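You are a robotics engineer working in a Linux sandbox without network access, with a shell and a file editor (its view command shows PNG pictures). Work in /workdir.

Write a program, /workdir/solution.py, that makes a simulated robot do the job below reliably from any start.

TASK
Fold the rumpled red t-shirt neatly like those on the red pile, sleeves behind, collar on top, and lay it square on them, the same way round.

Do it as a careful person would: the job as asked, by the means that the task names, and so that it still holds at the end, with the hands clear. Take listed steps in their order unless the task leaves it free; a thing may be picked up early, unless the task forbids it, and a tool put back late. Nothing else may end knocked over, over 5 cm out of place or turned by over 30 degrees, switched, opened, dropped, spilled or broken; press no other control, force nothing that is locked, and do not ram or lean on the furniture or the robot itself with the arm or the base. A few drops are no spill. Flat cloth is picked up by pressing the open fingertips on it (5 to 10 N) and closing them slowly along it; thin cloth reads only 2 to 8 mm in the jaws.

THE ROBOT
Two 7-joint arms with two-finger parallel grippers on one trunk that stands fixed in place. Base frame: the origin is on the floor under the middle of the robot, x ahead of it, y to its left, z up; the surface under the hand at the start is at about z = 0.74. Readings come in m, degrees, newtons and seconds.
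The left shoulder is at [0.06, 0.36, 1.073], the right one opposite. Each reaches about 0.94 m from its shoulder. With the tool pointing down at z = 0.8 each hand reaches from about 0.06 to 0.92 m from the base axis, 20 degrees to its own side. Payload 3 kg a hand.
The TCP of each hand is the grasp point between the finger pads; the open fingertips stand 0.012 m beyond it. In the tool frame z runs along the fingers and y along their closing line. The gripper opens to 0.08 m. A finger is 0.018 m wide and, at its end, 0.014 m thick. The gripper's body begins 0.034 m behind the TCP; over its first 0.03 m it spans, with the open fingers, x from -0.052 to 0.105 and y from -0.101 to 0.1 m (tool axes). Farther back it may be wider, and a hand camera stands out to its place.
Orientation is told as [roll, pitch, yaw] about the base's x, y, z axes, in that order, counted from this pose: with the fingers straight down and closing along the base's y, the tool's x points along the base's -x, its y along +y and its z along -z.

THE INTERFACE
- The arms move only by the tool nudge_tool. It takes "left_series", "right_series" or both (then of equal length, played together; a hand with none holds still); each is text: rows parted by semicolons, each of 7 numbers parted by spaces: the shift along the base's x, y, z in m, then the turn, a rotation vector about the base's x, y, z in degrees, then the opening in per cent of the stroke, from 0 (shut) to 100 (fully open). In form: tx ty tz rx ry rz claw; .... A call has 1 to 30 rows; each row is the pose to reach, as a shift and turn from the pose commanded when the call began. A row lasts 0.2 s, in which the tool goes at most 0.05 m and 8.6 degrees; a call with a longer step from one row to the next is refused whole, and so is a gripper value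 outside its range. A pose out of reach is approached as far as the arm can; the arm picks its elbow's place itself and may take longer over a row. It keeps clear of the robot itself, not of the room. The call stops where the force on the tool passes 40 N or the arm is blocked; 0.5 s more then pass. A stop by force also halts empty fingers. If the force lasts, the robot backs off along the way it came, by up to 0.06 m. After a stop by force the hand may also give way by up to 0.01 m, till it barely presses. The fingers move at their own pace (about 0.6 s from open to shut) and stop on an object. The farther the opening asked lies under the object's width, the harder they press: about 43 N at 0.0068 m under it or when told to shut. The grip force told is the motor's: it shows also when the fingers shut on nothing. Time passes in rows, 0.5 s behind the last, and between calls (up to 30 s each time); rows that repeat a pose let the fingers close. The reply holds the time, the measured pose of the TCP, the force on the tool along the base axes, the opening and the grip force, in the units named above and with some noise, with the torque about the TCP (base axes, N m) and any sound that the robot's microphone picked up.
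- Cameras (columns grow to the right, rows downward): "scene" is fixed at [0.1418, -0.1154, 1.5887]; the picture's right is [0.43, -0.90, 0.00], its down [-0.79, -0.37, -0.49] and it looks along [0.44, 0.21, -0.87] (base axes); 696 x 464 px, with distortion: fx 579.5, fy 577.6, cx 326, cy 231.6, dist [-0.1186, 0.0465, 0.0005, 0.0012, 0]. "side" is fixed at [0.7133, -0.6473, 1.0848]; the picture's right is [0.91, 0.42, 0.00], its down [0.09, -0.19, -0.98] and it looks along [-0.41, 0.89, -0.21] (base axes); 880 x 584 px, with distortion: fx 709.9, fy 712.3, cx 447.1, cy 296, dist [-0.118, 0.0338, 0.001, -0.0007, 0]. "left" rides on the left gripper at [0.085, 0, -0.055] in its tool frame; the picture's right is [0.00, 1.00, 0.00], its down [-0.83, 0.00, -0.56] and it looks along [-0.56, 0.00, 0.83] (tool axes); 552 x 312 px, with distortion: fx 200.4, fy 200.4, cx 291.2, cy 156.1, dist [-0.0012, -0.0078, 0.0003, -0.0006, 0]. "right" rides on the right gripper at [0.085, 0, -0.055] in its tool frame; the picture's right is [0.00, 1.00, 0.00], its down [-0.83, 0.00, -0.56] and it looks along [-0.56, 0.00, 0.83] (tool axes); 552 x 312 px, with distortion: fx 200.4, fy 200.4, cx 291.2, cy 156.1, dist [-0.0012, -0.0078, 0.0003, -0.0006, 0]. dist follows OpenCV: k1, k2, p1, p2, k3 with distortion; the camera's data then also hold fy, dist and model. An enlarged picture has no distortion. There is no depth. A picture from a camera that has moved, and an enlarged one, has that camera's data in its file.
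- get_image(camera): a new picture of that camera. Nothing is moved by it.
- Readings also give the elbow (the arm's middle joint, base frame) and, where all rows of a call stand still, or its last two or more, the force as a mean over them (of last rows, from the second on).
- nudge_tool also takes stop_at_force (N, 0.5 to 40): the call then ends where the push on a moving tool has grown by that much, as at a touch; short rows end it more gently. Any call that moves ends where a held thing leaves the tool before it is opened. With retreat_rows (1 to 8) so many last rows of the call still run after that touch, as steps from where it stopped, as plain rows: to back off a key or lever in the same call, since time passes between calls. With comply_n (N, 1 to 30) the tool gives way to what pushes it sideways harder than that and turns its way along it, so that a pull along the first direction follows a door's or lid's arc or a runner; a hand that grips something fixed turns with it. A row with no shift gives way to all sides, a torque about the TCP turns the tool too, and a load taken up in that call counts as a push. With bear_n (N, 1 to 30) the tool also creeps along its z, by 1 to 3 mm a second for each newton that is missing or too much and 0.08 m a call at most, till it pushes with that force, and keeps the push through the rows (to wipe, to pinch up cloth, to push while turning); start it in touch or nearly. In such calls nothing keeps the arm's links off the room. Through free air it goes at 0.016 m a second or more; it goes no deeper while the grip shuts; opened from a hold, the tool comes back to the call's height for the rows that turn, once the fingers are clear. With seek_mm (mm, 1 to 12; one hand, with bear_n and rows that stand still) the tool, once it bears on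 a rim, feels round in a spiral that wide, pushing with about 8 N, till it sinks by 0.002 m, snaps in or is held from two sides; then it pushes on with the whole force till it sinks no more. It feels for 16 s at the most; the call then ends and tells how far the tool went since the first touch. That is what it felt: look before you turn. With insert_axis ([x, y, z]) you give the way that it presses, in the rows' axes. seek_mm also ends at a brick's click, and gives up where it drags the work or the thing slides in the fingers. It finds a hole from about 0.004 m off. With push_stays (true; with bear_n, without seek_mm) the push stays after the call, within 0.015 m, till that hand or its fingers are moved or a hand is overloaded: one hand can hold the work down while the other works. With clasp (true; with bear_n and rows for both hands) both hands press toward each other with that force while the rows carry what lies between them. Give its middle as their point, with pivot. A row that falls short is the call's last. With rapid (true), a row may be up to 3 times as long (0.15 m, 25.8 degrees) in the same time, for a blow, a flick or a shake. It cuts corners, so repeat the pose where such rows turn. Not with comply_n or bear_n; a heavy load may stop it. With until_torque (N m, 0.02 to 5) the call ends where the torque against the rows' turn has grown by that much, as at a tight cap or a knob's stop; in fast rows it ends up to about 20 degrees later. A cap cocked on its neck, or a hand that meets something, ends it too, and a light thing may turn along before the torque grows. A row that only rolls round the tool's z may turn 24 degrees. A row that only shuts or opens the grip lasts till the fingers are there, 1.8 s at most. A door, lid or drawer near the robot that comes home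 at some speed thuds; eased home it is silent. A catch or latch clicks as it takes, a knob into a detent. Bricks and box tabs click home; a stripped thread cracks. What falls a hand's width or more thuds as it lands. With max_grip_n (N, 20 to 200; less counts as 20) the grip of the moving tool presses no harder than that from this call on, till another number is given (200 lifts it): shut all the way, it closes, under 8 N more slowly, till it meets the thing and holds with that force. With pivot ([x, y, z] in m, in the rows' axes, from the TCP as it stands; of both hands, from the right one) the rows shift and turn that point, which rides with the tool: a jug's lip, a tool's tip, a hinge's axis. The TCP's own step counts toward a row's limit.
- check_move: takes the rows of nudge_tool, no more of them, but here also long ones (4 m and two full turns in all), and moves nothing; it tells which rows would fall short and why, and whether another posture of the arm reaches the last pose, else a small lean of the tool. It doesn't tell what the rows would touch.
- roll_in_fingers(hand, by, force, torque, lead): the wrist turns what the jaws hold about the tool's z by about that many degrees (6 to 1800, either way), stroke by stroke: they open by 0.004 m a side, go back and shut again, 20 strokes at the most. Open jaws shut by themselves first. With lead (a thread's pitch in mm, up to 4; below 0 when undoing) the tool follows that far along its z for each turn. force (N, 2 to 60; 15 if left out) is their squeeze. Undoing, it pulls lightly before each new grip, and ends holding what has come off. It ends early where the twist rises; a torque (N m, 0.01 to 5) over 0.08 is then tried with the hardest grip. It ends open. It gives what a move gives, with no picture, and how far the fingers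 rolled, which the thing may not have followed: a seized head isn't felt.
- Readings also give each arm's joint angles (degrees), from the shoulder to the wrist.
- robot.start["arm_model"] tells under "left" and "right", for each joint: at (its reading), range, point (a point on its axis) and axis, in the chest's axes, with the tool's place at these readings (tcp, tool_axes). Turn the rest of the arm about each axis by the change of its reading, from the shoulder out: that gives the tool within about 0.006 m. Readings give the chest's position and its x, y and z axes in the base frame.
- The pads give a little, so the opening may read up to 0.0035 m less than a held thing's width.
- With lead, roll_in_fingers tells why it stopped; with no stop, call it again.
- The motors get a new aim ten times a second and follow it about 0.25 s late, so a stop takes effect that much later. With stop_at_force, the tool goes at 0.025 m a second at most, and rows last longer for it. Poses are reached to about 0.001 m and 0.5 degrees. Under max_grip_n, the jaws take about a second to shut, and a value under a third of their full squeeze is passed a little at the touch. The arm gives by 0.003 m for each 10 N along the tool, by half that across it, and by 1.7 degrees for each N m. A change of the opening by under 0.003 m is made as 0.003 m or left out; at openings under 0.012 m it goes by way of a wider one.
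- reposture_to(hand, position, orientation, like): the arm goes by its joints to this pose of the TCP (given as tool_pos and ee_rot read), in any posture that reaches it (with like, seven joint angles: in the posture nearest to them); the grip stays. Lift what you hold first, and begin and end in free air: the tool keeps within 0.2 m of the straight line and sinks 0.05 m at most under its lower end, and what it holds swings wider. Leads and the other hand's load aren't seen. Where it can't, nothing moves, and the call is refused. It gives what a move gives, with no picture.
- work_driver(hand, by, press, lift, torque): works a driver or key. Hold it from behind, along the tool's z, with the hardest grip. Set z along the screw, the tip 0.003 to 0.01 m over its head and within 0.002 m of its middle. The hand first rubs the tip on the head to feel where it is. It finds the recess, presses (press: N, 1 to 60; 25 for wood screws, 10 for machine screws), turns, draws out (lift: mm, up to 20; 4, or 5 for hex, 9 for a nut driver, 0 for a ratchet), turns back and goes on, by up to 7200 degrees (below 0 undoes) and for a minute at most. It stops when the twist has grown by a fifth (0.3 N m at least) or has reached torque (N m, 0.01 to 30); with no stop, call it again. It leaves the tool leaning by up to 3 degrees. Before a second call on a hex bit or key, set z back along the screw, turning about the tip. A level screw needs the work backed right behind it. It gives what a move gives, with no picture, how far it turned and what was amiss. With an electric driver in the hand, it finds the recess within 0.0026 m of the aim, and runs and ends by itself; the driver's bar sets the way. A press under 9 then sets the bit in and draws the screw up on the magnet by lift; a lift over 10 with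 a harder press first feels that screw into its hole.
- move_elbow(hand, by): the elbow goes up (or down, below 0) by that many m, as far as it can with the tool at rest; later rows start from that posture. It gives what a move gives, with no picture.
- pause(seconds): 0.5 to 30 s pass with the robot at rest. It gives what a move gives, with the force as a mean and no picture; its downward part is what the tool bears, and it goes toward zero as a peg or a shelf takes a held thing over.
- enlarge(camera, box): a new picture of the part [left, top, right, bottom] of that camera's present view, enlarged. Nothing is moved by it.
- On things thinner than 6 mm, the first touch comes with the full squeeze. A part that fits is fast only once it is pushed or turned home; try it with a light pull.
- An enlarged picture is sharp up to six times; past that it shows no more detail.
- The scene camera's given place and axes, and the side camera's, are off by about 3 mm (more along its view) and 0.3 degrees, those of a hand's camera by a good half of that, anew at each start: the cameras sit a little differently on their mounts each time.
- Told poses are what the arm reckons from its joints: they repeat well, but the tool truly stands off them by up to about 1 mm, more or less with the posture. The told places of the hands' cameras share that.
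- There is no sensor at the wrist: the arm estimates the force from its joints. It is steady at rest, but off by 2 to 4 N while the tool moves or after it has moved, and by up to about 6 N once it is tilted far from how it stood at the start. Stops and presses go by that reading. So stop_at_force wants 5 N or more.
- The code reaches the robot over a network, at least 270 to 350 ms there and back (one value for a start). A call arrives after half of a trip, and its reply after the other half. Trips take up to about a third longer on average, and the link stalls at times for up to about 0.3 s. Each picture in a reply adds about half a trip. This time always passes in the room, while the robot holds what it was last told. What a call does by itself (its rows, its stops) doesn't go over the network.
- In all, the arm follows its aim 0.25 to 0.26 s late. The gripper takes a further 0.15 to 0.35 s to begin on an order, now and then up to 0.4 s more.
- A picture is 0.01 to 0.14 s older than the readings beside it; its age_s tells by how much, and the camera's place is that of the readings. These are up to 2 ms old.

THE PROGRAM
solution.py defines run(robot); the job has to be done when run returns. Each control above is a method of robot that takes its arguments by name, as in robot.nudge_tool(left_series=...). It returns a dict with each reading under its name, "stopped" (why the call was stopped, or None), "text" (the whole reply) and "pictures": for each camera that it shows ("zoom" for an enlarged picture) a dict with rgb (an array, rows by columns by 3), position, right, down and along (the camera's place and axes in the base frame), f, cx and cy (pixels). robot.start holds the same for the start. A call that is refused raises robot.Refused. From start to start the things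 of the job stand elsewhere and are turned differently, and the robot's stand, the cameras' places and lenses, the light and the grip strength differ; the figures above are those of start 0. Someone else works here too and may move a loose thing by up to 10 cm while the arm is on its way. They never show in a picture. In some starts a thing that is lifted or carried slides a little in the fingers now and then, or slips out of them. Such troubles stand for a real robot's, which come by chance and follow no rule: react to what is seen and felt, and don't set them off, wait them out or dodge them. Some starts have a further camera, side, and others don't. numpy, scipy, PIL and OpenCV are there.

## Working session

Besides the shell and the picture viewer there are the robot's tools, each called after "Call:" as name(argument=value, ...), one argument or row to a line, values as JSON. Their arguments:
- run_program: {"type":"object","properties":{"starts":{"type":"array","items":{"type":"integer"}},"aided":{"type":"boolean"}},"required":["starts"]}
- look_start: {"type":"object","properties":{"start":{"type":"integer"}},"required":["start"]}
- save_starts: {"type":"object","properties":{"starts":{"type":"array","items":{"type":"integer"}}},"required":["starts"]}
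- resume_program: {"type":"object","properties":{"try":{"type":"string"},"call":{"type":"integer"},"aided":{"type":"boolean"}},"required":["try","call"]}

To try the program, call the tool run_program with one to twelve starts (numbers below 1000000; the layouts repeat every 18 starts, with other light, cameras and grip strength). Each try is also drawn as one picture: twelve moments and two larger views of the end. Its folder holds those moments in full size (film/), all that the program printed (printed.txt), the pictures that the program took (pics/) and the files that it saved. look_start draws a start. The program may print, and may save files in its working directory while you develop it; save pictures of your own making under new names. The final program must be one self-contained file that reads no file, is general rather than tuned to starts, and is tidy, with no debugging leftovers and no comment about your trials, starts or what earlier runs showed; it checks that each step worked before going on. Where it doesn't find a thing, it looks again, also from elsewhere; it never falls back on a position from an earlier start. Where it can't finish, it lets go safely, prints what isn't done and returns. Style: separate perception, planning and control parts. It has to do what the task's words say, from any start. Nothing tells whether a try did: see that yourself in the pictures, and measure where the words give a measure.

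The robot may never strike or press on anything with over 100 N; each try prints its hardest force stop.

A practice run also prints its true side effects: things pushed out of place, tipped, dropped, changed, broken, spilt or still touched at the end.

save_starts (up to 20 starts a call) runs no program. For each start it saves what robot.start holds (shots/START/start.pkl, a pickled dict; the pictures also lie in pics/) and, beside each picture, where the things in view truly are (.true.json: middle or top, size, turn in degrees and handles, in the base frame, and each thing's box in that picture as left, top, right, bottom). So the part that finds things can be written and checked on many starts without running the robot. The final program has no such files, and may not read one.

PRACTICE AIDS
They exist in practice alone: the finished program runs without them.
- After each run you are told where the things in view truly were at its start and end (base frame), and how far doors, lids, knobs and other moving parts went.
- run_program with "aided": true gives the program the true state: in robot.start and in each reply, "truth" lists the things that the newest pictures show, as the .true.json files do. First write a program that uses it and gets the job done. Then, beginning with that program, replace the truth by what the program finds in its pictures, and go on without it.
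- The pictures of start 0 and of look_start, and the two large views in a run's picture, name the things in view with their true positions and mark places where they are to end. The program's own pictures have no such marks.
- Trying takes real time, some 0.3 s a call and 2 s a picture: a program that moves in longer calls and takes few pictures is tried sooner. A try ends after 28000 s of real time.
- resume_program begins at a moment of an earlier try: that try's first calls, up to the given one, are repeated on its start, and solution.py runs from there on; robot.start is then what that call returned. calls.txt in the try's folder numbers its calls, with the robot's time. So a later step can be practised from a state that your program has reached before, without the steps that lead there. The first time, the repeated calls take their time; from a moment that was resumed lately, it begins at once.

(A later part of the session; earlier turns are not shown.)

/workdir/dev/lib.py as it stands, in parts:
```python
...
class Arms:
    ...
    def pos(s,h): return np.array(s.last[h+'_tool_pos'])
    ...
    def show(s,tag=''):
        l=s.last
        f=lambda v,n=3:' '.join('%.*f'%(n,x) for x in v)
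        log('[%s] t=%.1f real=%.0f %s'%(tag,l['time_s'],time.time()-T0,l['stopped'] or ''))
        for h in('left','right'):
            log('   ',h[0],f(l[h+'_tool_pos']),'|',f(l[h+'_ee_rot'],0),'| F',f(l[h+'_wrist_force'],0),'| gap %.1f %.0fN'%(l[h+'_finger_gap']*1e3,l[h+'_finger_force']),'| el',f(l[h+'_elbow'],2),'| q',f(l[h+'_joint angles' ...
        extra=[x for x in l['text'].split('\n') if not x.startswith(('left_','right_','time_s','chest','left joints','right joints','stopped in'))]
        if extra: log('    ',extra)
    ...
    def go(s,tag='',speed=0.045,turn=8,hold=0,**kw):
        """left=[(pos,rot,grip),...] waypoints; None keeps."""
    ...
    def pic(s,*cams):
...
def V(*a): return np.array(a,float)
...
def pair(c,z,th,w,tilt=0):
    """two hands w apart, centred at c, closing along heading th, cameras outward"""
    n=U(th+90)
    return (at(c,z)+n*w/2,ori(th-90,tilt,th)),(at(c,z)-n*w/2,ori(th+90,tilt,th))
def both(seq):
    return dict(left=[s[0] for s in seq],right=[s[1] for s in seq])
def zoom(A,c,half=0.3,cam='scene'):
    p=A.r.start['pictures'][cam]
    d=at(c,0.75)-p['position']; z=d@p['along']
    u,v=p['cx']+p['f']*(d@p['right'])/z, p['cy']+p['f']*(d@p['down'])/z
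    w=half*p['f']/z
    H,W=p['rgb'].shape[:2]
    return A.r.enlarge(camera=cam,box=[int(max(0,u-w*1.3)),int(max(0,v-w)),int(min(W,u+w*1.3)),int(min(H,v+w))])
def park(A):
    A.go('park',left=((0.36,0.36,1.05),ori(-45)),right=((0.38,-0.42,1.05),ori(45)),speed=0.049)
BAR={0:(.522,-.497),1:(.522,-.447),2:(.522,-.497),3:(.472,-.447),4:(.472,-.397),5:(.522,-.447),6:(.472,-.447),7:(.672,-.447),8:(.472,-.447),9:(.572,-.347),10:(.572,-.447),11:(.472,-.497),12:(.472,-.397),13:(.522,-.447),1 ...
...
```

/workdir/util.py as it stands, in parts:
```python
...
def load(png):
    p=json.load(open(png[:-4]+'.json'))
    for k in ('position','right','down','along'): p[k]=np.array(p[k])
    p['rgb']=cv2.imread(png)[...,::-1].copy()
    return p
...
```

View /workdir/view/a.png

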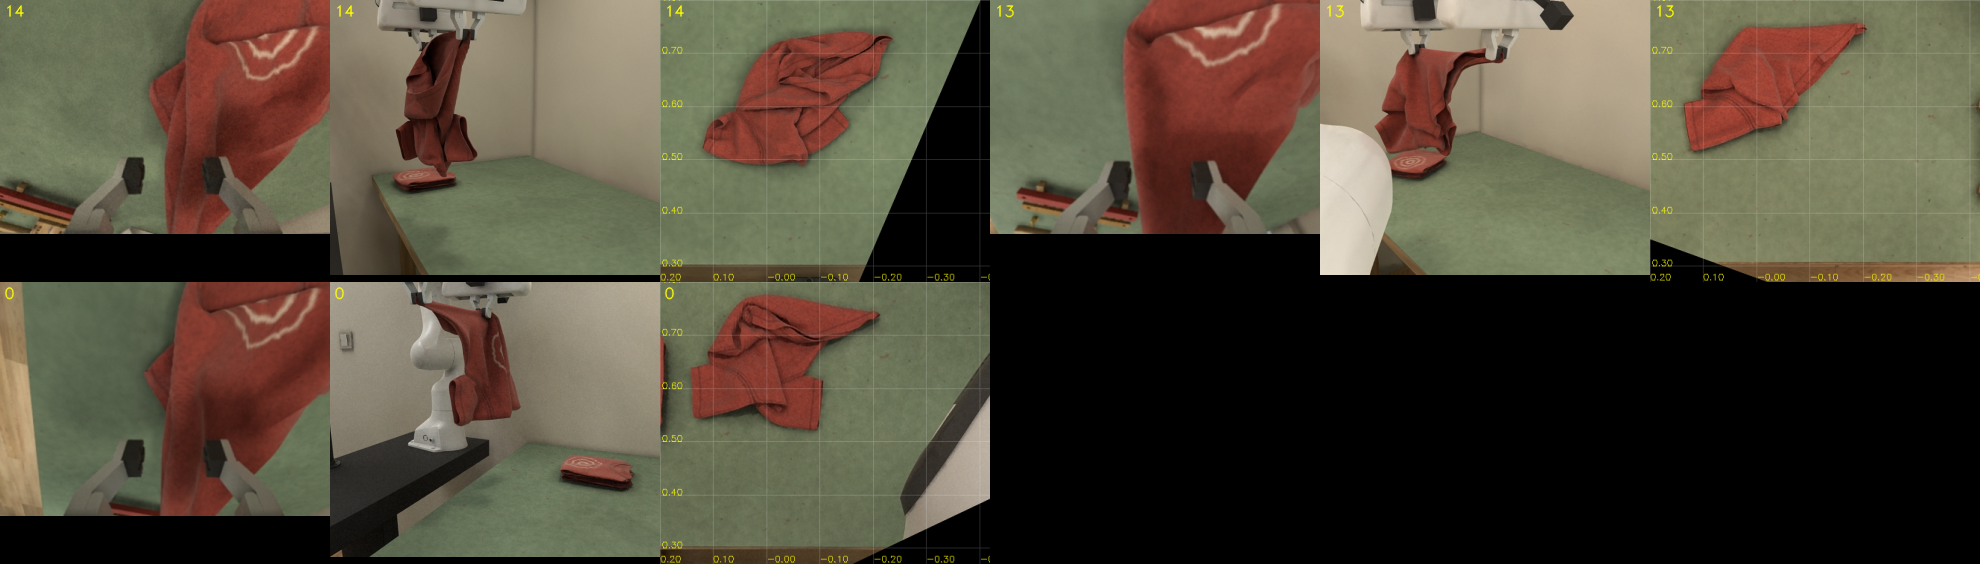

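```bash
cd /workdir; ls; ls runs; cat dev/lib.py; cat dev/e4.py
```

```text
dev
mont.py
ortho.py
pics
pics.py
runs
shots
solution.py
start0
util.py
view
002_start5
003_start5
004_start0
004_start1
004_start5
005_start0
005_start10
005_start13
005_start14
005_start2
005_start5
006_start0
006_start10
006_start13
006_start14
006_start2
006_start5
007_start0
007_start1
007_start13
007_start14
007_start2
007_start5
008_start9
009_start0
009_start1
009_start13
009_start14
009_start2
009_start5
010_start0
010_start1
010_start13
010_start14
010_start2
010_start5
010_start9
import numpy as np, cv2, pickle, time, math
from scipy.spatial.transform import Rotation as Rot, Slerp
R0=np.diag([-1.,1.,-1.])
T0=time.time()
def ori(yaw=0,tilt=0,toward=0):
    """yaw about z, then fingers lean by tilt toward the heading `toward`."""
    a=np.radians(toward)
    return Rot.from_rotvec(np.radians(tilt)*np.array([np.sin(a),-np.cos(a),0]))*Rot.from_euler('z',yaw,degrees=True)
class Arms:
    def __init__(s,robot):
        s.r=robot; s.last=robot.start; s.grip={h:min(100,robot.start[h+'_finger_gap']/0.0008) for h in('left','right')}
        for h in s.grip:
            if s.grip[h]<15: s.grip[h]=0
    def pos(s,h): return np.array(s.last[h+'_tool_pos'])
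    def rot(s,h): return Rot.from_euler('xyz',s.last[h+'_ee_rot'],degrees=True)
    def show(s,tag=''):
        l=s.last
        f=lambda v,n=3:' '.join('%.*f'%(n,x) for x in v)
        log('[%s] t=%.1f real=%.0f %s'%(tag,l['time_s'],time.time()-T0,l['stopped'] or ''))
        for h in('left','right'):
            log('   ',h[0],f(l[h+'_tool_pos']),'|',f(l[h+'_ee_rot'],0),'| F',f(l[h+'_wrist_force'],0),'| gap %.1f %.0fN'%(l[h+'_finger_gap']*1e3,l[h+'_finger_force']),'| el',f(l[h+'_elbow'],2),'| q',f(l[h+'_joint angles'],0))
        extra=[x for x in l['text'].split('\n') if not x.startswith(('left_','right_','time_s','chest','left joints','right joints','stopped in'))]
        if extra: log('    ',extra)
    def play(s,paths,tag='',**kw):
        """paths: hand -> list of (pos,rot,grip) rows, absolute."""
        n=len(next(iter(paths.values())))
        for i in range(0,n,30):
            a={}
            for h,rows in paths.items():
                p0,r0=(s.pos(h),s.rot(h)) if i==0 else rows[i-1][:2]
                a[h+'_series']=';'.join('%.4f %.4f %.4f %.2f %.2f %.2f %.1f'%(*(p-p0),*(r*r0.inv()).as_rotvec(degrees=True),g) for p,r,g in rows[i:i+30])
                s.grip[h]=rows[min(i+29,n-1)][2]
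            s.last=s.r.nudge_tool(**a,**kw)
            if s.last['stopped']: break
        s.show(tag)
        return s.last
    def go(s,tag='',speed=0.045,turn=8,hold=0,**kw):
        """left=[(pos,rot,grip),...] waypoints; None keeps."""
        W={h:kw.pop(h) for h in('left','right') if h in kw}
        W={h:(w if isinstance(w,list) else [w]) for h,w in W.items()}
        cur={h:(s.pos(h),s.rot(h),s.grip[h]) for h in W}
        rows={h:[] for h in W}
        for k in range(len(next(iter(W.values())))):
            nxt={}
            for h in W:
                w=tuple(W[h][k])+(None,)*3
                nxt[h]=(cur[h][0] if w[0] is None else np.array(w[0],float),cur[h][1] if w[1] is None else w[1],cur[h][2] if w[2] is None else w[2])
            n=max(1,*[math.ceil(max(np.linalg.norm(nxt[h][0]-cur[h][0])/speed,np.degrees((nxt[h][1]*cur[h][1].inv()).magnitude())/turn)) for h in W])
            for h in W:
                rv=(nxt[h][1]*cur[h][1].inv()).as_rotvec()
                for i in range(1,n+1):
                    t=i/n
                    rows[h].append((cur[h][0]+(nxt[h][0]-cur[h][0])*t,Rot.from_rotvec(rv*t)*cur[h][1],cur[h][2]+(nxt[h][2]-cur[h][2])*t))
            cur=nxt
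        for h in W: rows[h]+=[rows[h][-1]]*hold
        return s.play(rows,tag,**kw)
    def pinch(s,hands,force=7,n=8,tag='pinch'):
        rows={h:[(s.pos(h),s.rot(h),s.grip[h])]*3+[(s.pos(h),s.rot(h),s.grip[h]*(1-i/n)) for i in range(1,n+1)]+[(s.pos(h),s.rot(h),0)]*2 for h in hands}
        return s.play(rows,tag,bear_n=force)
    def pic(s,*cams):
        out=[]
        for c in cams:
            r=s.r.get_image(camera=c); out.append(r['pictures'][c])
            if 'truth' in r:
                s.truth=r['truth']
        if hasattr(s,'truth'):
            for t in s.truth:
                if t['name']=='red t-shirt': log('   TRUTH',t.get('own_corners'),'neck',t.get('neck'),t.get('lies_open'),'top',t.get('top_z'))
        return out
def shirt(truth): return [t for t in truth if t['name']=='red t-shirt'][0]
def V(*a): return np.array(a,float)
def U(deg): return V(np.cos(np.radians(deg)),np.sin(np.radians(deg)),0)
def at(p,z): return V(p[0],p[1],z)
def head(v): return np.degrees(np.arctan2(v[1],v[0]))
def grab(A,targets,z_touch=0.754,force=7,n=2,opening=60):
    """targets: hand->(pos,rot); hands already hover."""
    A.go('down',**{h:(at(p,z_touch+0.003),r,opening) for h,(p,r) in targets.items()},speed=0.035)
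    rows={h:[(A.pos(h),A.rot(h),opening)]*2+[(A.pos(h),A.rot(h),opening*(1-i/n)) for i in range(1,n+1)] for h in targets}
    return A.play(rows,'pinch',bear_n=force)

def log(*a):
    with open('log.txt','a') as f: print(*a,file=f)
FP={0: (0.14, -0.12, 1.59), 1: (0.7, 0.04, 1.71), 2: (0.31, -0.19, 1.68), 3: (0.24, -0.18, 1.67), 4: (0.23, -0.13, 1.64), 5: (0.41, -0.01, 1.74), 6: (0.24, 0.2, 1.64), 7: (0.47, -0.06, 1.65), 8: (0.68, -0.0, 1.65), 9: (0.67, 0.14, 1.56), 10: (0.79, 0.1, 1.64), 11: (0.29, -0.28, 1.67), 12: (0.12, 0.36, 1.99), 13: (0.18, 0.05, 1.66), 14: (0.36, -0.17, 1.68), 15: (0.25, -0.27, 1.66), 16: (0.3, -0.21, 1.69), 17: (0.27, -0.23, 1.66)}
def which(robot):
    p=robot.start['pictures']['scene']['position']
    return min(FP,key=lambda k:np.linalg.norm(p-FP[k]))
def pair(c,z,th,w,tilt=0):
    """two hands w apart, centred at c, closing along heading th, cameras outward"""
    n=U(th+90)
    return (at(c,z)+n*w/2,ori(th-90,tilt,th)),(at(c,z)-n*w/2,ori(th+90,tilt,th))
def both(seq):
    return dict(left=[s[0] for s in seq],right=[s[1] for s in seq])
def zoom(A,c,half=0.3,cam='scene'):
    p=A.r.start['pictures'][cam]
    d=at(c,0.75)-p['position']; z=d@p['along']
    u,v=p['cx']+p['f']*(d@p['right'])/z, p['cy']+p['f']*(d@p['down'])/z
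    w=half*p['f']/z
    H,W=p['rgb'].shape[:2]
    return A.r.enlarge(camera=cam,box=[int(max(0,u-w*1.3)),int(max(0,v-w)),int(min(W,u+w*1.3)),int(min(H,v+w))])
def park(A):
    A.go('park',left=((0.36,0.36,1.05),ori(-45)),right=((0.38,-0.42,1.05),ori(45)),speed=0.049)
BAR={0:(.522,-.497),1:(.522,-.447),2:(.522,-.497),3:(.472,-.447),4:(.472,-.397),5:(.522,-.447),6:(.472,-.447),7:(.672,-.447),8:(.472,-.447),9:(.572,-.347),10:(.572,-.447),11:(.472,-.497),12:(.472,-.397),13:(.522,-.447),14:(.522,-.497),15:(.472,-.497),16:(.522,-.497),17:(.572,-.447)}
def check(A,**W):
    a={}
    for h,ws in W.items():
        p0,r0=A.pos(h),A.rot(h)
        a[h+'_series']=';'.join('%.4f %.4f %.4f %.2f %.2f %.2f 50'%(*(np.array(p)-p0),*(r*r0.inv()).as_rotvec(degrees=True)) for p,r in ws)
    return A.r.check_move(**a)
HOME={'left':((0.42,0.30,1.02),[5,-25,0,155,0,50,5]),'right':((0.42,-0.33,1.02),[5,-25,0,155,0,50,5])}
def home(A,h):
    A.last=A.r.reposture_to(hand=h,position=list(HOME[h][0]),orientation=[0,0,0],like=HOME[h][1]); A.show('home')
def short(r): return 'out of reach' in r['text'] or 'fall short' in r['text']
def Rz(a): return Rot.from_euler('z',a,degrees=True)
def lean(r,tilt,toward): return ori(0,tilt,toward)*r
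def run(robot):
    A=Arms(robot); k=which(robot)
    t=shirt(robot.start['truth'])
    a,b=np.array(t['own_corners'][:2])
    rot=head(b-a)+12.6
    hd,dist,z={5:(-30,0.08,0.80),0:(-60,0.10,0.79),2:(-80,0.12,0.79),14:(-45,0.12,0.82),10:(-10,0.08,0.79),13:(-70,0.07,0.84)}[k]
    pb=b+0.018*U(200+rot)+0.008*U(110+rot); rb=ori(-160+rot)
    A.go('overB',left=[(at(pb,0.85),rb,60)],right=[((0.42,-0.36,1.0),ori(0),60)])
    grab(A,{'left':(pb,rb)},n=1)
    p=at(pb+dist*U(hd+rot),z)
    A.go('pull',left=[(at(pb,0.78),),(p,)],speed=0.04)
    A.pic('left')
    t=shirt(A.truth); a,b=np.array(t['own_corners'][:2])
    d=head(b-a)
    A.go('back',left=[(at(a+0.18*U(d+25),0.86),ori(d+25-180,15,-70))],speed=0.04)
    A.pic('left')
    t=shirt(A.truth); a,b=np.array(t['own_corners'][:2])
    ra=ori(d-10)
    pa=a+0.018*U(d-10)+0.004*U(d+80)
    A.go('lookA',right=[(at(pa,0.87),ra,50)])
    A.pic('right')
    grab(A,{'right':(pa,ra)},n=1,opening=50)
    A.pic('right')
    th=-45
    c=V(0.47,-0.04,0)
    m=(A.pos('left')+A.pos('right'))/2
    l1=(A.pos('left')+V(-0.03,0.02,0.1),); r1=(A.pos('right')+V(0.02,-0.04,0.16),ori(0))
    A.go('lift',**both([(l1,r1),pair(c,1.17,th,0.20)]))
    A.go('stretch',**both([pair(c,1.17,th,0.25)]),stop_at_force=6)
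    A.pic('scene','side')
    w=np.linalg.norm(A.pos('left')-A.pos('right'))-0.004
    e=U(th)
    A.go('lay',**both([pair(c+0.03*e,1.08,th,w),pair(c+0.33*e,0.80,th,w),pair(c+0.40*e,0.762,th,w)]),speed=0.04)
    A.go('open',left=(None,None,50),right=(None,None,50))
    A.go('up',left=(A.pos('left')+V(0,0,0.1),),right=(A.pos('right')+V(0,0,0.1),))
    park(A)
    A.pic('scene','side')
    zoom(A,c+0.2*e)
```

```bash
cd /workdir; cat util.py pics.py ortho.py mont.py; cat shots/5/pics/*scene*.true.json | head -c 3000
```

```text
import numpy as np, cv2, json, pickle, glob
from mont import mont
def load(png):
    p=json.load(open(png[:-4]+'.json'))
    for k in ('position','right','down','along'): p[k]=np.array(p[k])
    p['rgb']=cv2.imread(png)[...,::-1].copy()
    return p
def project(p,P):
    d=np.asarray(P,float)-p['position']; z=d@p['along']
    x=d@p['right']/z; y=d@p['down']/z
    if p.get('dist') is not None:
        k1,k2,p1,p2,k3=p['dist']; r=x*x+y*y
        s=1+r*(k1+r*(k2+r*k3))
        x,y=x*s+2*p1*x*y+p2*(r+2*x*x), y*s+p1*(r+2*y*y)+2*p2*x*y
    uv=np.stack([p['cx']+p['f']*x,p['cy']+p.get('fy',p['f'])*y],-1)
    uv[z<=0]=-1000
    return uv
def ortho(p,x0=0.15,x1=1.05,y0=-0.7,y1=0.7,z=0.745,res=0.002):
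    X,Y=np.meshgrid(np.arange(x1,x0,-res),np.arange(y1,y0,-res),indexing='ij')
    uv=project(p,np.stack([X,Y,X*0+z],-1)).astype(np.float32)
    return cv2.remap(p['rgb'],uv[...,0],uv[...,1],cv2.INTER_CUBIC)[...,::-1].copy()
def grid(im,x1=1.05,y1=0.7,res=0.002,step=0.1):
    o=im.copy()
    for x in np.arange(0,1.3,step):
        r=int(round((x1-x)/res)); cv2.line(o,(0,r),(o.shape[1],r),(255,255,255),1); cv2.putText(im,'%.2f'%x,(2,r),0,0.4,(0,255,255))
    for y in np.arange(-1,1,step):
        c=int(round((y1-y)/res)); cv2.line(o,(c,0),(c,o.shape[0]),(255,255,255),1); cv2.putText(im,'%.2f'%y,(c,im.shape[0]-3),0,0.4,(0,255,255))
    return cv2.addWeighted(im,0.8,o,0.2,0)
import sys,glob,os
from mont import *
# usage: pics.py run[_startN] cols w [filter...]
runs=sorted(glob.glob('runs/'+(sys.argv[1] if '_' in sys.argv[1] else '%03d_*'%int(sys.argv[1]))))
cols=int(sys.argv[2]) if len(sys.argv)>2 else 3
w=int(sys.argv[3]) if len(sys.argv)>3 else 620
F=[]
for run in runs:
    f=[x for x in sorted(glob.glob(run+'/pics/*.png')) if not os.path.basename(x).startswith('000')]
    for k in sys.argv[4:]:
        if ':' in k:
            a,b=k.split(':'); f=f[int(a) if a else None:int(b) if b else None]
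        else: f=[x for x in f if any(q in os.path.basename(x) for q in k.split(','))]
    F+=f
cv2.imwrite('view/a.png',mont([cv2.imread(x) for x in F],cols,w,[x.split('/')[1]+' '+os.path.basename(x) for x in F]))
print(len(F))
import sys,os
from util import *
# ortho.py run cols filter slice [x0 x1 y0 y1 res]
runs=sorted(glob.glob('runs/'+(sys.argv[1] if '_' in sys.argv[1] else '%03d_*'%int(sys.argv[1]))),key=lambda r:int(r.split('start')[1]))
a,b=sys.argv[4].split(':')
box=[float(v) for v in sys.argv[5:]] or [0.27,0.87,-0.42,0.18,0.0014]
ims=[];L=[]
for r in runs:
    f=[x for x in sorted(glob.glob(r+'/pics/*.png')) if sys.argv[3] in x and not os.path.basename(x).startswith('000')][int(a) if a else None:int(b) if b else None]
    for x in f:
        ims.append(grid(ortho(load(x),*box[:4],res=box[4]),box[1],box[3],box[4])); L.append(r[5:]+' '+os.path.basename(x)[:3])
cv2.imwrite('view/a.png',mont(ims,int(sys.argv[2]),None,L))
import cv2,numpy as np
def mont(ims,cols,w=None,labels=None):
    if w: ims=[cv2.resize(i,(w,int(i.shape[0]*w/i.shape[1])),interpolation=cv2.INTER_AREA if w<i.shape[1] else cv2.INTER_CUBIC) for i in ims]
    H=max(i.shape[0] for i in ims);W=max(i.shape[1] for i in ims)
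    rows=(len(ims)+cols-1)//cols
    o=np.zeros((rows*H,cols*W,3),np.uint8)
    for k,i in enumerate(ims):
        if i.ndim==2: i=cv2.cvtColor(i,cv2.COLOR_GRAY2BGR)
        r,c=divmod(k,cols); o[r*H:r*H+i.shape[0],c*W:c*W+i.shape[1]]=i
        if labels: cv2.putText(o,str(labels[k]),(c*W+4,r*H+16),0,0.5,(0,255,255),1,cv2.LINE_AA)
    return o
{"time_s": 0.0, "things": [{"name": "red t-shirt", "centre": [0.579, 0.05, 0.756], "corners": [[0.514, 0.14, 0.742], [0.517, -0.074, 0.742], [0.697, -0.051, 0.752], [0.595, 0.182, 0.753]], "top_z": 0.799, "own_corners": [[0.513, -0.01, 0.742], [0.697, -0.051, 0.752], [0.663, 0.048, 0.749], [0.585, 0.162, 0.741]], "lies_open": 0.36, "neck": [0.669, 0.019, 0.747], "box": [256, 267, 415, 394]}, {"name": "folded red t-shirt", "centre": [0.489, 0.354, 0.77], "size": [0.18, 0.199, 0.02], "yaw": -112.0, "tilt": 0, "foot_top_z": [0.76, 0.781], "box": [455, 208, 573, 333]}, {"name": "folded red t-shirt", "centre": [0.492, 0.356, 0.75], "size": [0.18, 0.199, 0.02], "yaw": -115.0, "tilt": 0, "foot_top_z": [0.737, 0.762], "box": [453, 256, 571, 335]}, {"name": "red clamp bar", "centre": [0.522, -0.447, 0.758], "size": [0.224, 0.022, 0.012], "yaw": 0.0, "tilt": 0, "foot_top_z": [0.752, 0.764], "box": [41, 280, 57, 310]}, {"name": "bar rest", "centre": [0.522, -0.475, 0.746], "size": [0.11, 0.172, 0.012], "yaw": -90.0, "tilt": 0, "foot_top_z": [0.74, 0.752], "box": [4, 242, 41, 312]}, {"name": "cork strip", "centre": [0.522, -0.503, 0.755], "size": [0.224, 0.022, 0.006], "yaw": 0.0, "tilt": 0, "foot_top_z": [0.752, 0.758], "box": [11, 240, 26, 318]}]}
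```

```bash
cd /workdir; ls shots/5/pics runs/006_start5 runs/006_start5/pics; cat runs/006_start5/log.txt | cut -c1-200
```

```text
runs/006_start5:
calls.txt
film
film.png
log.txt
pics
printed.txt
solution.py

runs/006_start5/pics:
000_left.json
000_left.png
000_right.json
000_right.png
000_scene.json
000_scene.png
000_side.json
000_side.png
006_left.json
006_left.png
009_left.json
009_left.png
012_right.json
012_right.png
016_right.json
016_right.png
020_scene.json
020_scene.png
021_side.json
021_side.png
028_scene.json
028_scene.png
029_side.json
029_side.png
030_zoom.json
030_zoom.png

shots/5/pics:
000_left.json
000_left.png
000_left.true.json
000_right.json
000_right.png
000_right.true.json
000_scene.json
000_scene.png
000_scene.true.json
000_side.json
000_side.png
000_side.true.json
[overB] t=4.7 real=3 
    l 0.678 -0.050 0.850 | -0 -0 -160 | F -2 2 1 | gap 48.0 0N | el 0.34 0.25 1.20 | q 15 53 26 75 -24 58 -115
    r 0.420 -0.360 1.000 | -0 -0 0 | F 1 1 -1 | gap 48.0 0N | el -0.02 -0.37 1.39 | q 2 -28 -2 158 -2 50 1
[down] t=6.3 real=7 
    l 0.677 -0.051 0.757 | 0 0 -160 | F -0 2 0 | gap 48.0 0N | el 0.35 0.23 1.15 | q 18 62 23 72 -27 50 -113
    r 0.420 -0.360 1.000 | -0 -0 0 | F 0 1 -1 | gap 48.0 0N | el -0.02 -0.37 1.39 | q 2 -28 -2 158 -2 50 1
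[pinch] t=9.5 real=26 
    l 0.677 -0.051 0.755 | 0 0 -160 | F -1 3 6 | gap 3.0 25N | el 0.35 0.23 1.15 | q 17 63 23 72 -27 50 -114
    r 0.420 -0.360 1.000 | -0 -0 0 | F -0 1 -1 | gap 48.0 0N | el -0.02 -0.37 1.39 | q 2 -28 -2 158 -2 50 1
[pull] t=11.3 real=37 
    l 0.732 -0.081 0.792 | 0 0 -160 | F 0 2 0 | gap 3.0 26N | el 0.33 0.18 1.03 | q 28 84 22 24 -22 74 -123
    r 0.420 -0.360 1.000 | -0 -0 0 | F 0 0 -1 | gap 48.0 0N | el -0.02 -0.37 1.39 | q 2 -28 -2 158 -2 50 1
     ['left hand out of reach, approached as far as the arm can: row 4 (row 4: the arm is stretched; short by 0.016 m and 0.0 degrees)']
   TRUTH [[0.547, -0.057, 0.747], [0.748, -0.083, 0.79], [0.685, 0.039, 0.746], [0.586, 0.149, 0.741]] neck [0.692, 0.017, 0.745] 0.39 top 0.812
[back] t=14.5 real=64 
    l 0.719 -0.004 0.860 | 15 1 -162 | F -2 2 1 | gap 3.0 25N | el 0.35 0.31 1.21 | q 0 52 34 85 -24 40 -124
    r 0.420 -0.360 1.000 | -0 -0 0 | F 0 1 -1 | gap 48.0 0N | el -0.02 -0.37 1.39 | q 2 -28 -2 158 -2 50 1
   TRUTH [[0.554, -0.061, 0.745], [0.736, -0.009, 0.855], [0.686, 0.041, 0.746], [0.585, 0.148, 0.741]] neck [0.693, 0.018, 0.745] 0.32 top 0.858
[lookA] t=17.9 real=92 
    l 0.719 -0.004 0.860 | 15 1 -162 | F -1 1 0 | gap 3.0 25N | el 0.35 0.31 1.21 | q 0 52 34 85 -24 40 -124
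    r 0.572 -0.063 0.871 | 0 0 -17 | F -1 1 -1 | gap 39.0 0N | el 0.25 -0.28 1.33 | q 18 24 12 118 -7 38 52
   TRUTH [[0.554, -0.061, 0.745], [0.736, -0.009, 0.855], [0.686, 0.041, 0.746], [0.585, 0.148, 0.741]] neck [0.693, 0.018, 0.745] 0.32 top 0.858
[down] t=19.9 real=109 
    l 0.719 -0.004 0.860 | 15 1 -162 | F -1 1 0 | gap 3.0 25N | el 0.35 0.31 1.21 | q 0 52 34 85 -24 40 -124
    r 0.573 -0.062 0.758 | -0 -0 -17 | F -2 0 0 | gap 39.0 0N | el 0.30 -0.25 1.27 | q 22 38 8 115 -11 27 55
[pinch] t=26.3 real=167 
    l 0.719 -0.004 0.860 | 15 1 -162 | F -0 -1 0 | gap 3.0 25N | el 0.35 0.31 1.21 | q 0 52 34 85 -24 40 -124
    r 0.574 -0.061 0.755 | 0 -0 -18 | F -1 2 7 | gap 3.0 9N | el 0.30 -0.25 1.27 | q 22 39 8 115 -11 27 55
   TRUTH [[0.552, -0.059, 0.751], [0.735, -0.009, 0.856], [0.687, 0.042, 0.746], [0.584, 0.148, 0.741]] neck [0.695, 0.02, 0.745] 0.31 top 0.858
[lift] t=30.7 real=194 
    l 0.541 0.032 1.170 | 0 -0 -135 | F -0 1 -1 | gap 3.0 25N | el 0.15 0.32 1.38 | q -9 5 45 100 -3 77 -98
    r 0.398 -0.112 1.165 | -0 -0 45 | F 1 1 -0 | gap 2.7 7N | el -0.02 -0.36 1.39 | q 16 -27 17 131 8 75 -15
[stretch] t=32.5 real=201 
    l 0.557 0.048 1.169 | 0 -0 -135 | F -4 -2 -1 | gap 3.0 25N | el 0.16 0.32 1.38 | q -10 6 44 98 -4 77 -100
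    r 0.382 -0.127 1.170 | 0 0 45 | F 5 5 1 | gap 2.7 7N | el -0.04 -0.37 1.39 | q 17 -31 15 133 8 77 -17
   TRUTH [[0.398, -0.138, 1.139], [0.572, 0.052, 1.165], [0.478, 0.05, 0.858], [0.384, -0.165, 0.858]] neck [0.494, -0.056, 0.795] 0.16 top 1.169
[lay] t=36.7 real=223 
    l 0.713 -0.112 0.900 | -0 1 -135 | F -3 -1 -0 | gap 3.0 25N | el 0.32 0.17 1.08 | q 29 75 28 25 -28 83 -94
    r 0.560 -0.301 0.877 | 0 0 46 | F 1 4 1 | gap 2.7 8N | el 0.20 -0.35 1.37 | q 4 11 3 137 -1 32 -38
     ['left hand out of reach, approached as far as the arm can: row 11 (row 11: the arm is stretched; short by 0.035 m and 0.0 degrees)']
[open] t=38.1 real=230 
    l 0.715 -0.111 0.900 | -0 1 -135 | F -1 1 0 | gap 39.9 0N | el 0.33 0.17 1.08 | q 29 75 28 25 -28 83 -94
    r 0.559 -0.302 0.876 | -0 0 46 | F -2 1 0 | gap 39.6 0N | el 0.20 -0.35 1.37 | q 4 11 3 137 -2 32 -37
[up] t=39.5 real=234 
    l 0.712 -0.110 0.933 | -0 0 -135 | F -1 1 -1 | gap 39.9 0N | el 0.33 0.17 1.11 | q 31 70 18 28 -18 83 -96
    r 0.558 -0.302 0.944 | -0 0 46 | F -1 0 -0 | gap 39.6 0N | el 0.16 -0.35 1.39 | q 4 3 3 136 -1 41 -38
     ['left hand out of reach, approached as far as the arm can: row 2 (row 2: the arm is stretched; short by 0.034 m and 0.0 degrees)']
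[park] t=43.7 real=238 
    l 0.359 0.361 1.050 | 0 -0 -45 | F 0 -1 0 | gap 39.9 0N | el -0.11 0.33 1.35 | q -7 -46 6 162 5 64 -50
    r 0.380 -0.420 1.050 | 0 0 45 | F 0 1 -0 | gap 39.6 0N | el -0.08 -0.36 1.37 | q -4 -40 -6 158 -4 62 -52
   TRUTH [[0.577, -0.315, 0.742], [0.736, -0.188, 0.756], [0.536, 0.011, 0.757], [0.427, -0.2, 0.741]] neck [0.5, -0.048, 0.742] 0.63 top 0.779
```

View /workdir/start0/pics/000_scene.png

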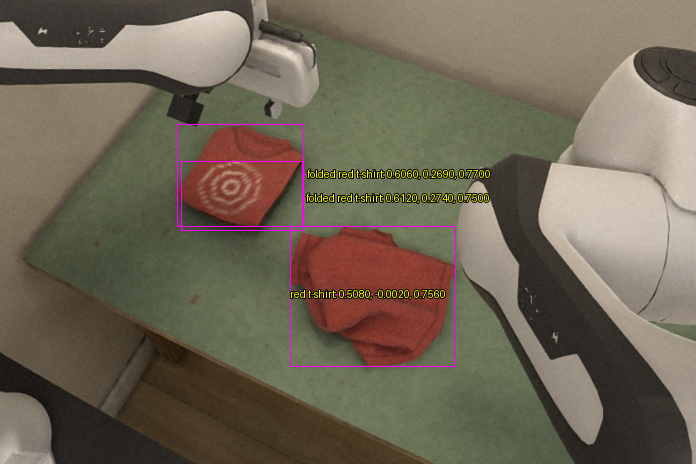

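```bash
cd /workdir; python3 pics.py 006_start5 3 620
```

```text
9
```

View /workdir/view/a.png

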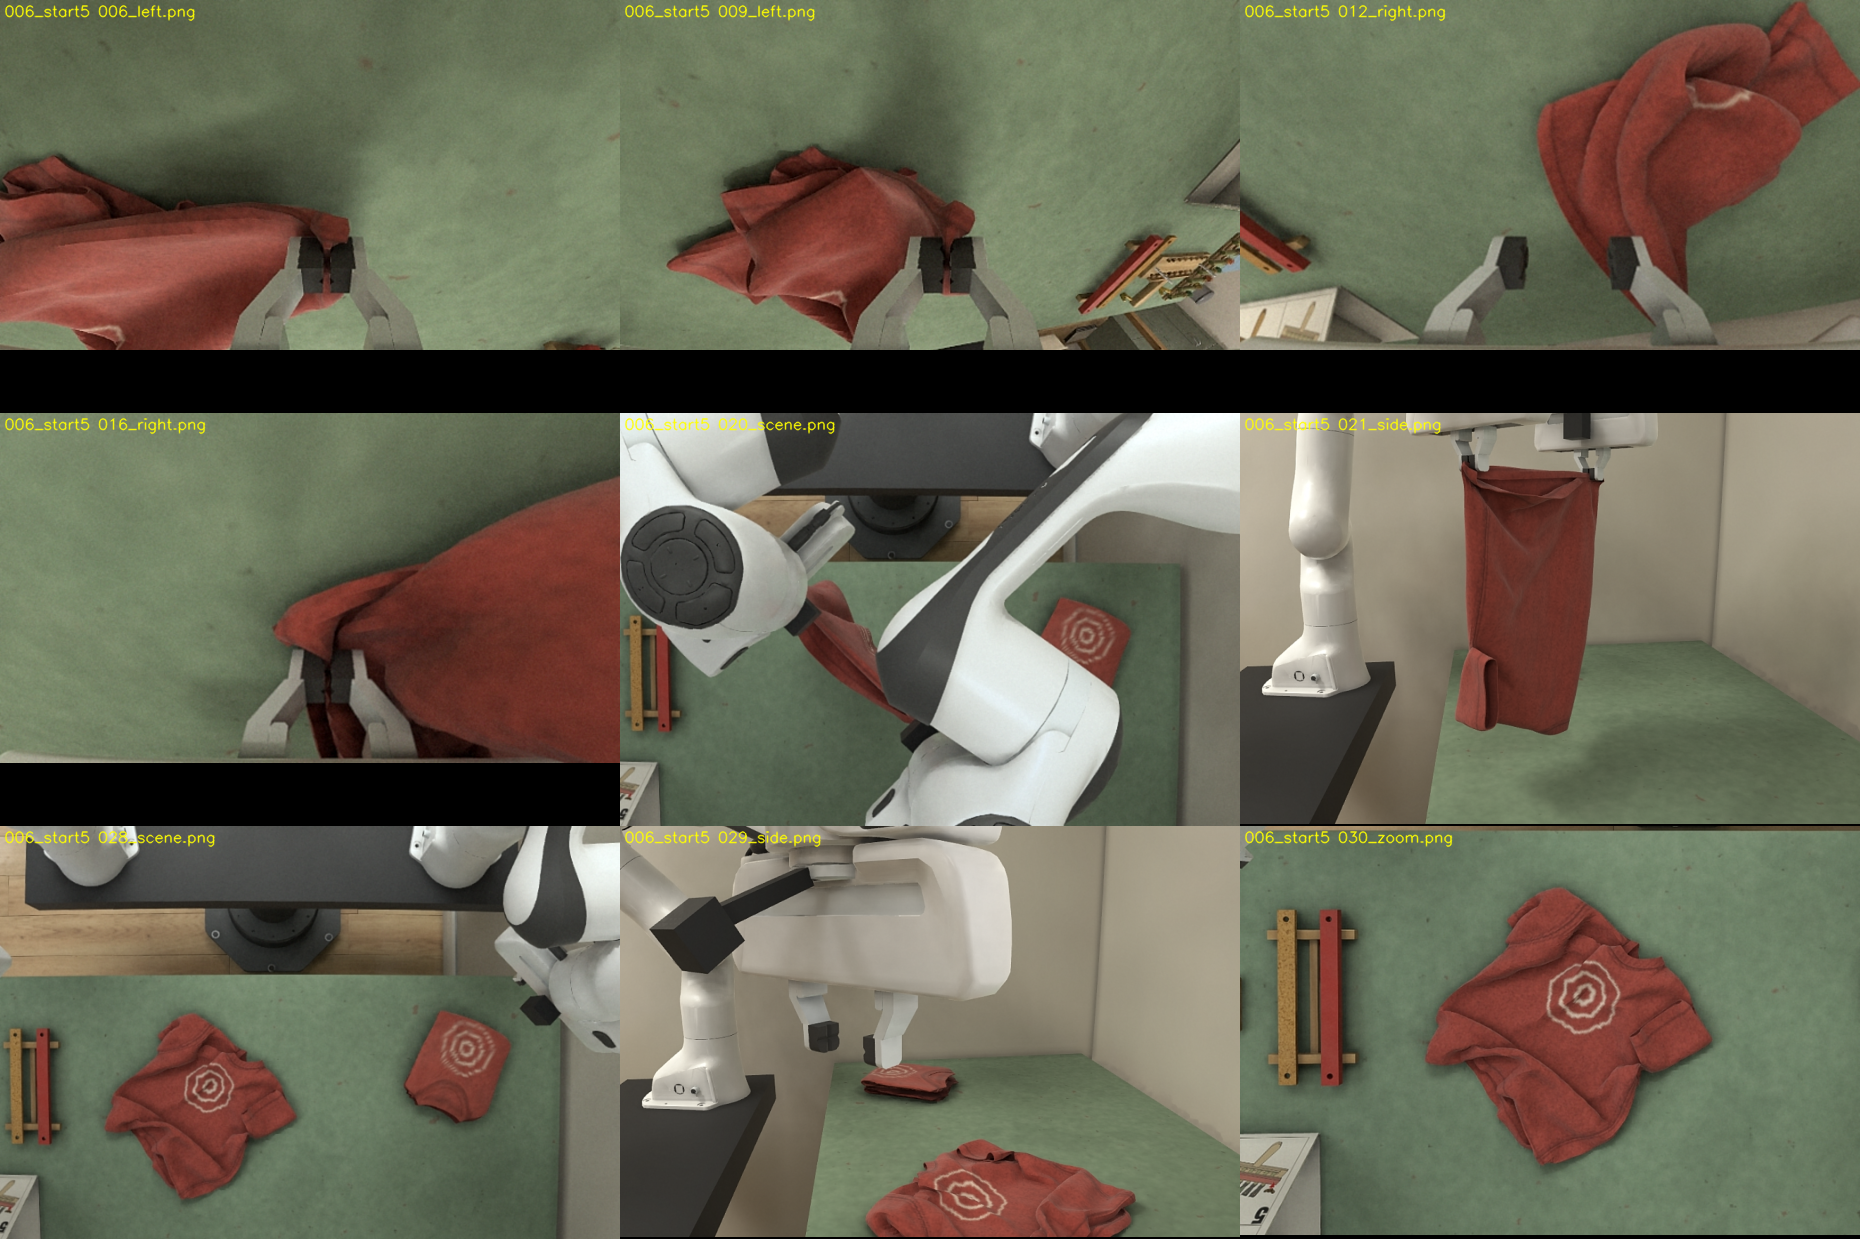

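```bash
cd /workdir; cut -c1-110 runs/006_start5/calls.txt | sed -n 15,24p
cat > dev/e8.py <<'EOF'
def run(robot):
    A=Arms(robot); A.last=robot.start
    A.show('start')
    w=np.linalg.norm(A.pos('left')-A.pos('right'))-0.004
    y=-0.10
    A.go('turn',**both([pair(V(0.72,y,0),1.17,0,w)]),speed=0.04,hold=3)
    A.pic('side')
    A.go('lay',**both([pair(V(0.72,y,0),1.125,0,w),pair(V(0.68,y,0),1.06,0,w),pair(V(0.43,y,0),0.80,0,w),pair(V(0.345,y,0),0.762,0,w)]),speed=0.03)
    A.pic('side')
    A.go('open',left=(None,None,50),right=(None,None,50))
    A.go('up',left=(A.pos('left')+V(0,0,0.1),),right=(A.pos('right')+V(0,0,0.1),))
    park(A)
    A.pic('scene','side')
    zoom(A,V(0.53,y,0))
EOF
cat dev/lib.py dev/e8.py > solution.py
python3 - <<'EOF'
import json,glob
for k in range(18):
    t=json.load(open(f'shots/{k}/pics/000_scene.true.json'))['things']
    s=[x for x in t if x['name']=='red t-shirt'];p=[x for x in t if x['name'].startswith('folded')]
    if not p:
        for c in ('left','side','right'):
            try: p=p or [x for x in json.load(open(f'shots/{k}/pics/000_{c}.true.json'))['things'] if x['name'].startswith('folded')]
            except: pass
    exec(open('dev/lib.py').read().split('def check')[0].split('\n')[-2])
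    print(k,'x0 %.3f bar_y %.3f'%(BAR[k][0]-.217,BAR[k][1]),'A',s[0]['own_corners'][0][:2],'B',s[0]['own_corners'][1][:2],'pile',p[0]['centre'][:2] if p else None,(p[0]['yaw']+90) if p else None)
EOF
```

```text
15 32.8 s get_image
16 33.3 s get_image
17 36.7 s nudge_tool
18 38.1 s nudge_tool
19 39.5 s nudge_tool
20 43.7 s nudge_tool
21 44.1 s get_image
22 44.7 s get_image
23 45.2 s enlarge
0 x0 0.305 bar_y -0.497 A [0.432, -0.047] B [0.603, -0.126] pile [0.606, 0.269] 2.0
1 x0 0.305 bar_y -0.447 A [0.549, -0.022] B [0.738, -0.031] pile [0.585, 0.383] 18.0
2 x0 0.305 bar_y -0.497 A [0.521, -0.103] B [0.709, -0.089] pile [0.608, 0.283] -24.0
3 x0 0.255 bar_y -0.447 A [0.416, -0.06] B [0.577, -0.159] pile [0.416, 0.387] -1.0
4 x0 0.255 bar_y -0.397 A [0.42, 0.062] B [0.571, -0.052] pile [0.507, 0.34] -37.0
5 x0 0.305 bar_y -0.447 A [0.513, -0.01] B [0.697, -0.051] pile [0.489, 0.354] -22.0
6 x0 0.255 bar_y -0.447 A [0.451, -0.068] B [0.639, -0.089] pile [0.554, 0.352] 31.0
7 x0 0.455 bar_y -0.447 A [0.611, -0.052] B [0.79, -0.113] pile [0.777, 0.395] 16.0
8 x0 0.255 bar_y -0.447 A [0.457, 0.015] B [0.601, -0.107] pile [0.467, 0.285] 11.0
9 x0 0.355 bar_y -0.347 A [0.492, 0.047] B [0.679, 0.021] pile [0.653, 0.43] 30.0
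10 x0 0.355 bar_y -0.447 A [0.495, -0.062] B [0.673, -0.126] pile [0.497, 0.392] -6.0
11 x0 0.255 bar_y -0.497 A [0.441, -0.023] B [0.626, -0.06] pile [0.489, 0.362] -11.0
12 x0 0.255 bar_y -0.397 A [0.434, -0.015] B [0.595, -0.114] pile [0.458, 0.425] -5.0
13 x0 0.305 bar_y -0.447 A [0.527, -0.066] B [0.696, -0.149] pile [0.567, 0.385] 27.0
14 x0 0.305 bar_y -0.497 A [0.498, -0.053] B [0.678, -0.112] pile [0.458, 0.338] 7.0
15 x0 0.255 bar_y -0.497 A [0.456, -0.108] B [0.644, -0.114] pile [0.41, 0.304] -9.0
16 x0 0.305 bar_y -0.497 A [0.51, -0.049] B [0.693, -0.093] pile [0.462, 0.214] 11.0
17 x0 0.355 bar_y -0.447 A [0.504, 0.008] B [0.669, -0.083] pile [0.519, 0.302] -20.0
```

Call:
resume_program(
  try="006_start5",
  call=14,
  aided=true,
)

```text
start 5: the program crashed; ended at 50 s after 9 calls; force stops 0; side effects: none; picture: runs/011_start5/film.png
truly, at the start (base frame, m): red t-shirt middle [0.579, 0.05, 0.756], its own corners (two of the hem, then the upper outer ends) [[0.513, -0.01, 0.742], [0.697, -0.051, 0.752], [0.663, 0.048, 0.749], [0.585, 0.162, 0.741]], the middle of its top edge [0.669, 0.019, 0.747], 36% lying open; folded red t-shirt middle [0.489, 0.354, 0.77], turned -112.0 degrees; folded red t-shirt middle [0.492, 0.356, 0.75], turned -115.0 degrees; red clamp bar middle [0.522, -0.447, 0.758], turned 0.0 degrees; bar rest middle [0.522, -0.475, 0.746], turned -90.0 degrees; cork strip middle [0.522, -0.503, 0.755], turned 0.0 degrees
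truly, at the end (base frame, m): red t-shirt middle [0.515, -0.11, 0.746], its own corners (two of the hem, then the upper outer ends) [[0.372, -0.213, 0.753], [0.341, 0.028, 0.758], [0.583, -0.005, 0.741], [0.612, -0.309, 0.75]], the middle of its top edge [0.696, -0.09, 0.75], 82% lying open; folded red t-shirt middle [0.489, 0.354, 0.77], turned -112.0 degrees; red clamp bar middle [0.522, -0.447, 0.758], turned 0.0 degrees; folded red t-shirt middle [0.492, 0.356, 0.75], turned -115.0 degrees; cork strip middle [0.522, -0.503, 0.755], turned 0.0 degrees; bar rest middle [0.522, -0.475, 0.746], turned -90.0 degrees; rake brush paddle middle [0.47, -0.68, 0.764], turned -90.0 degrees
Traceback (most recent call last):
  File "solution.py", line 128, in run
    zoom(A,V(0.53,y,0))
    ~~~~^^^^^^^^^^^^^^^
  File "solution.py", line 94, in zoom
    p=A.r.start['pictures'][cam]
      ~~~~~~~~~~~~~~~~~~~~~^^^^^
KeyError: 'scene'
```

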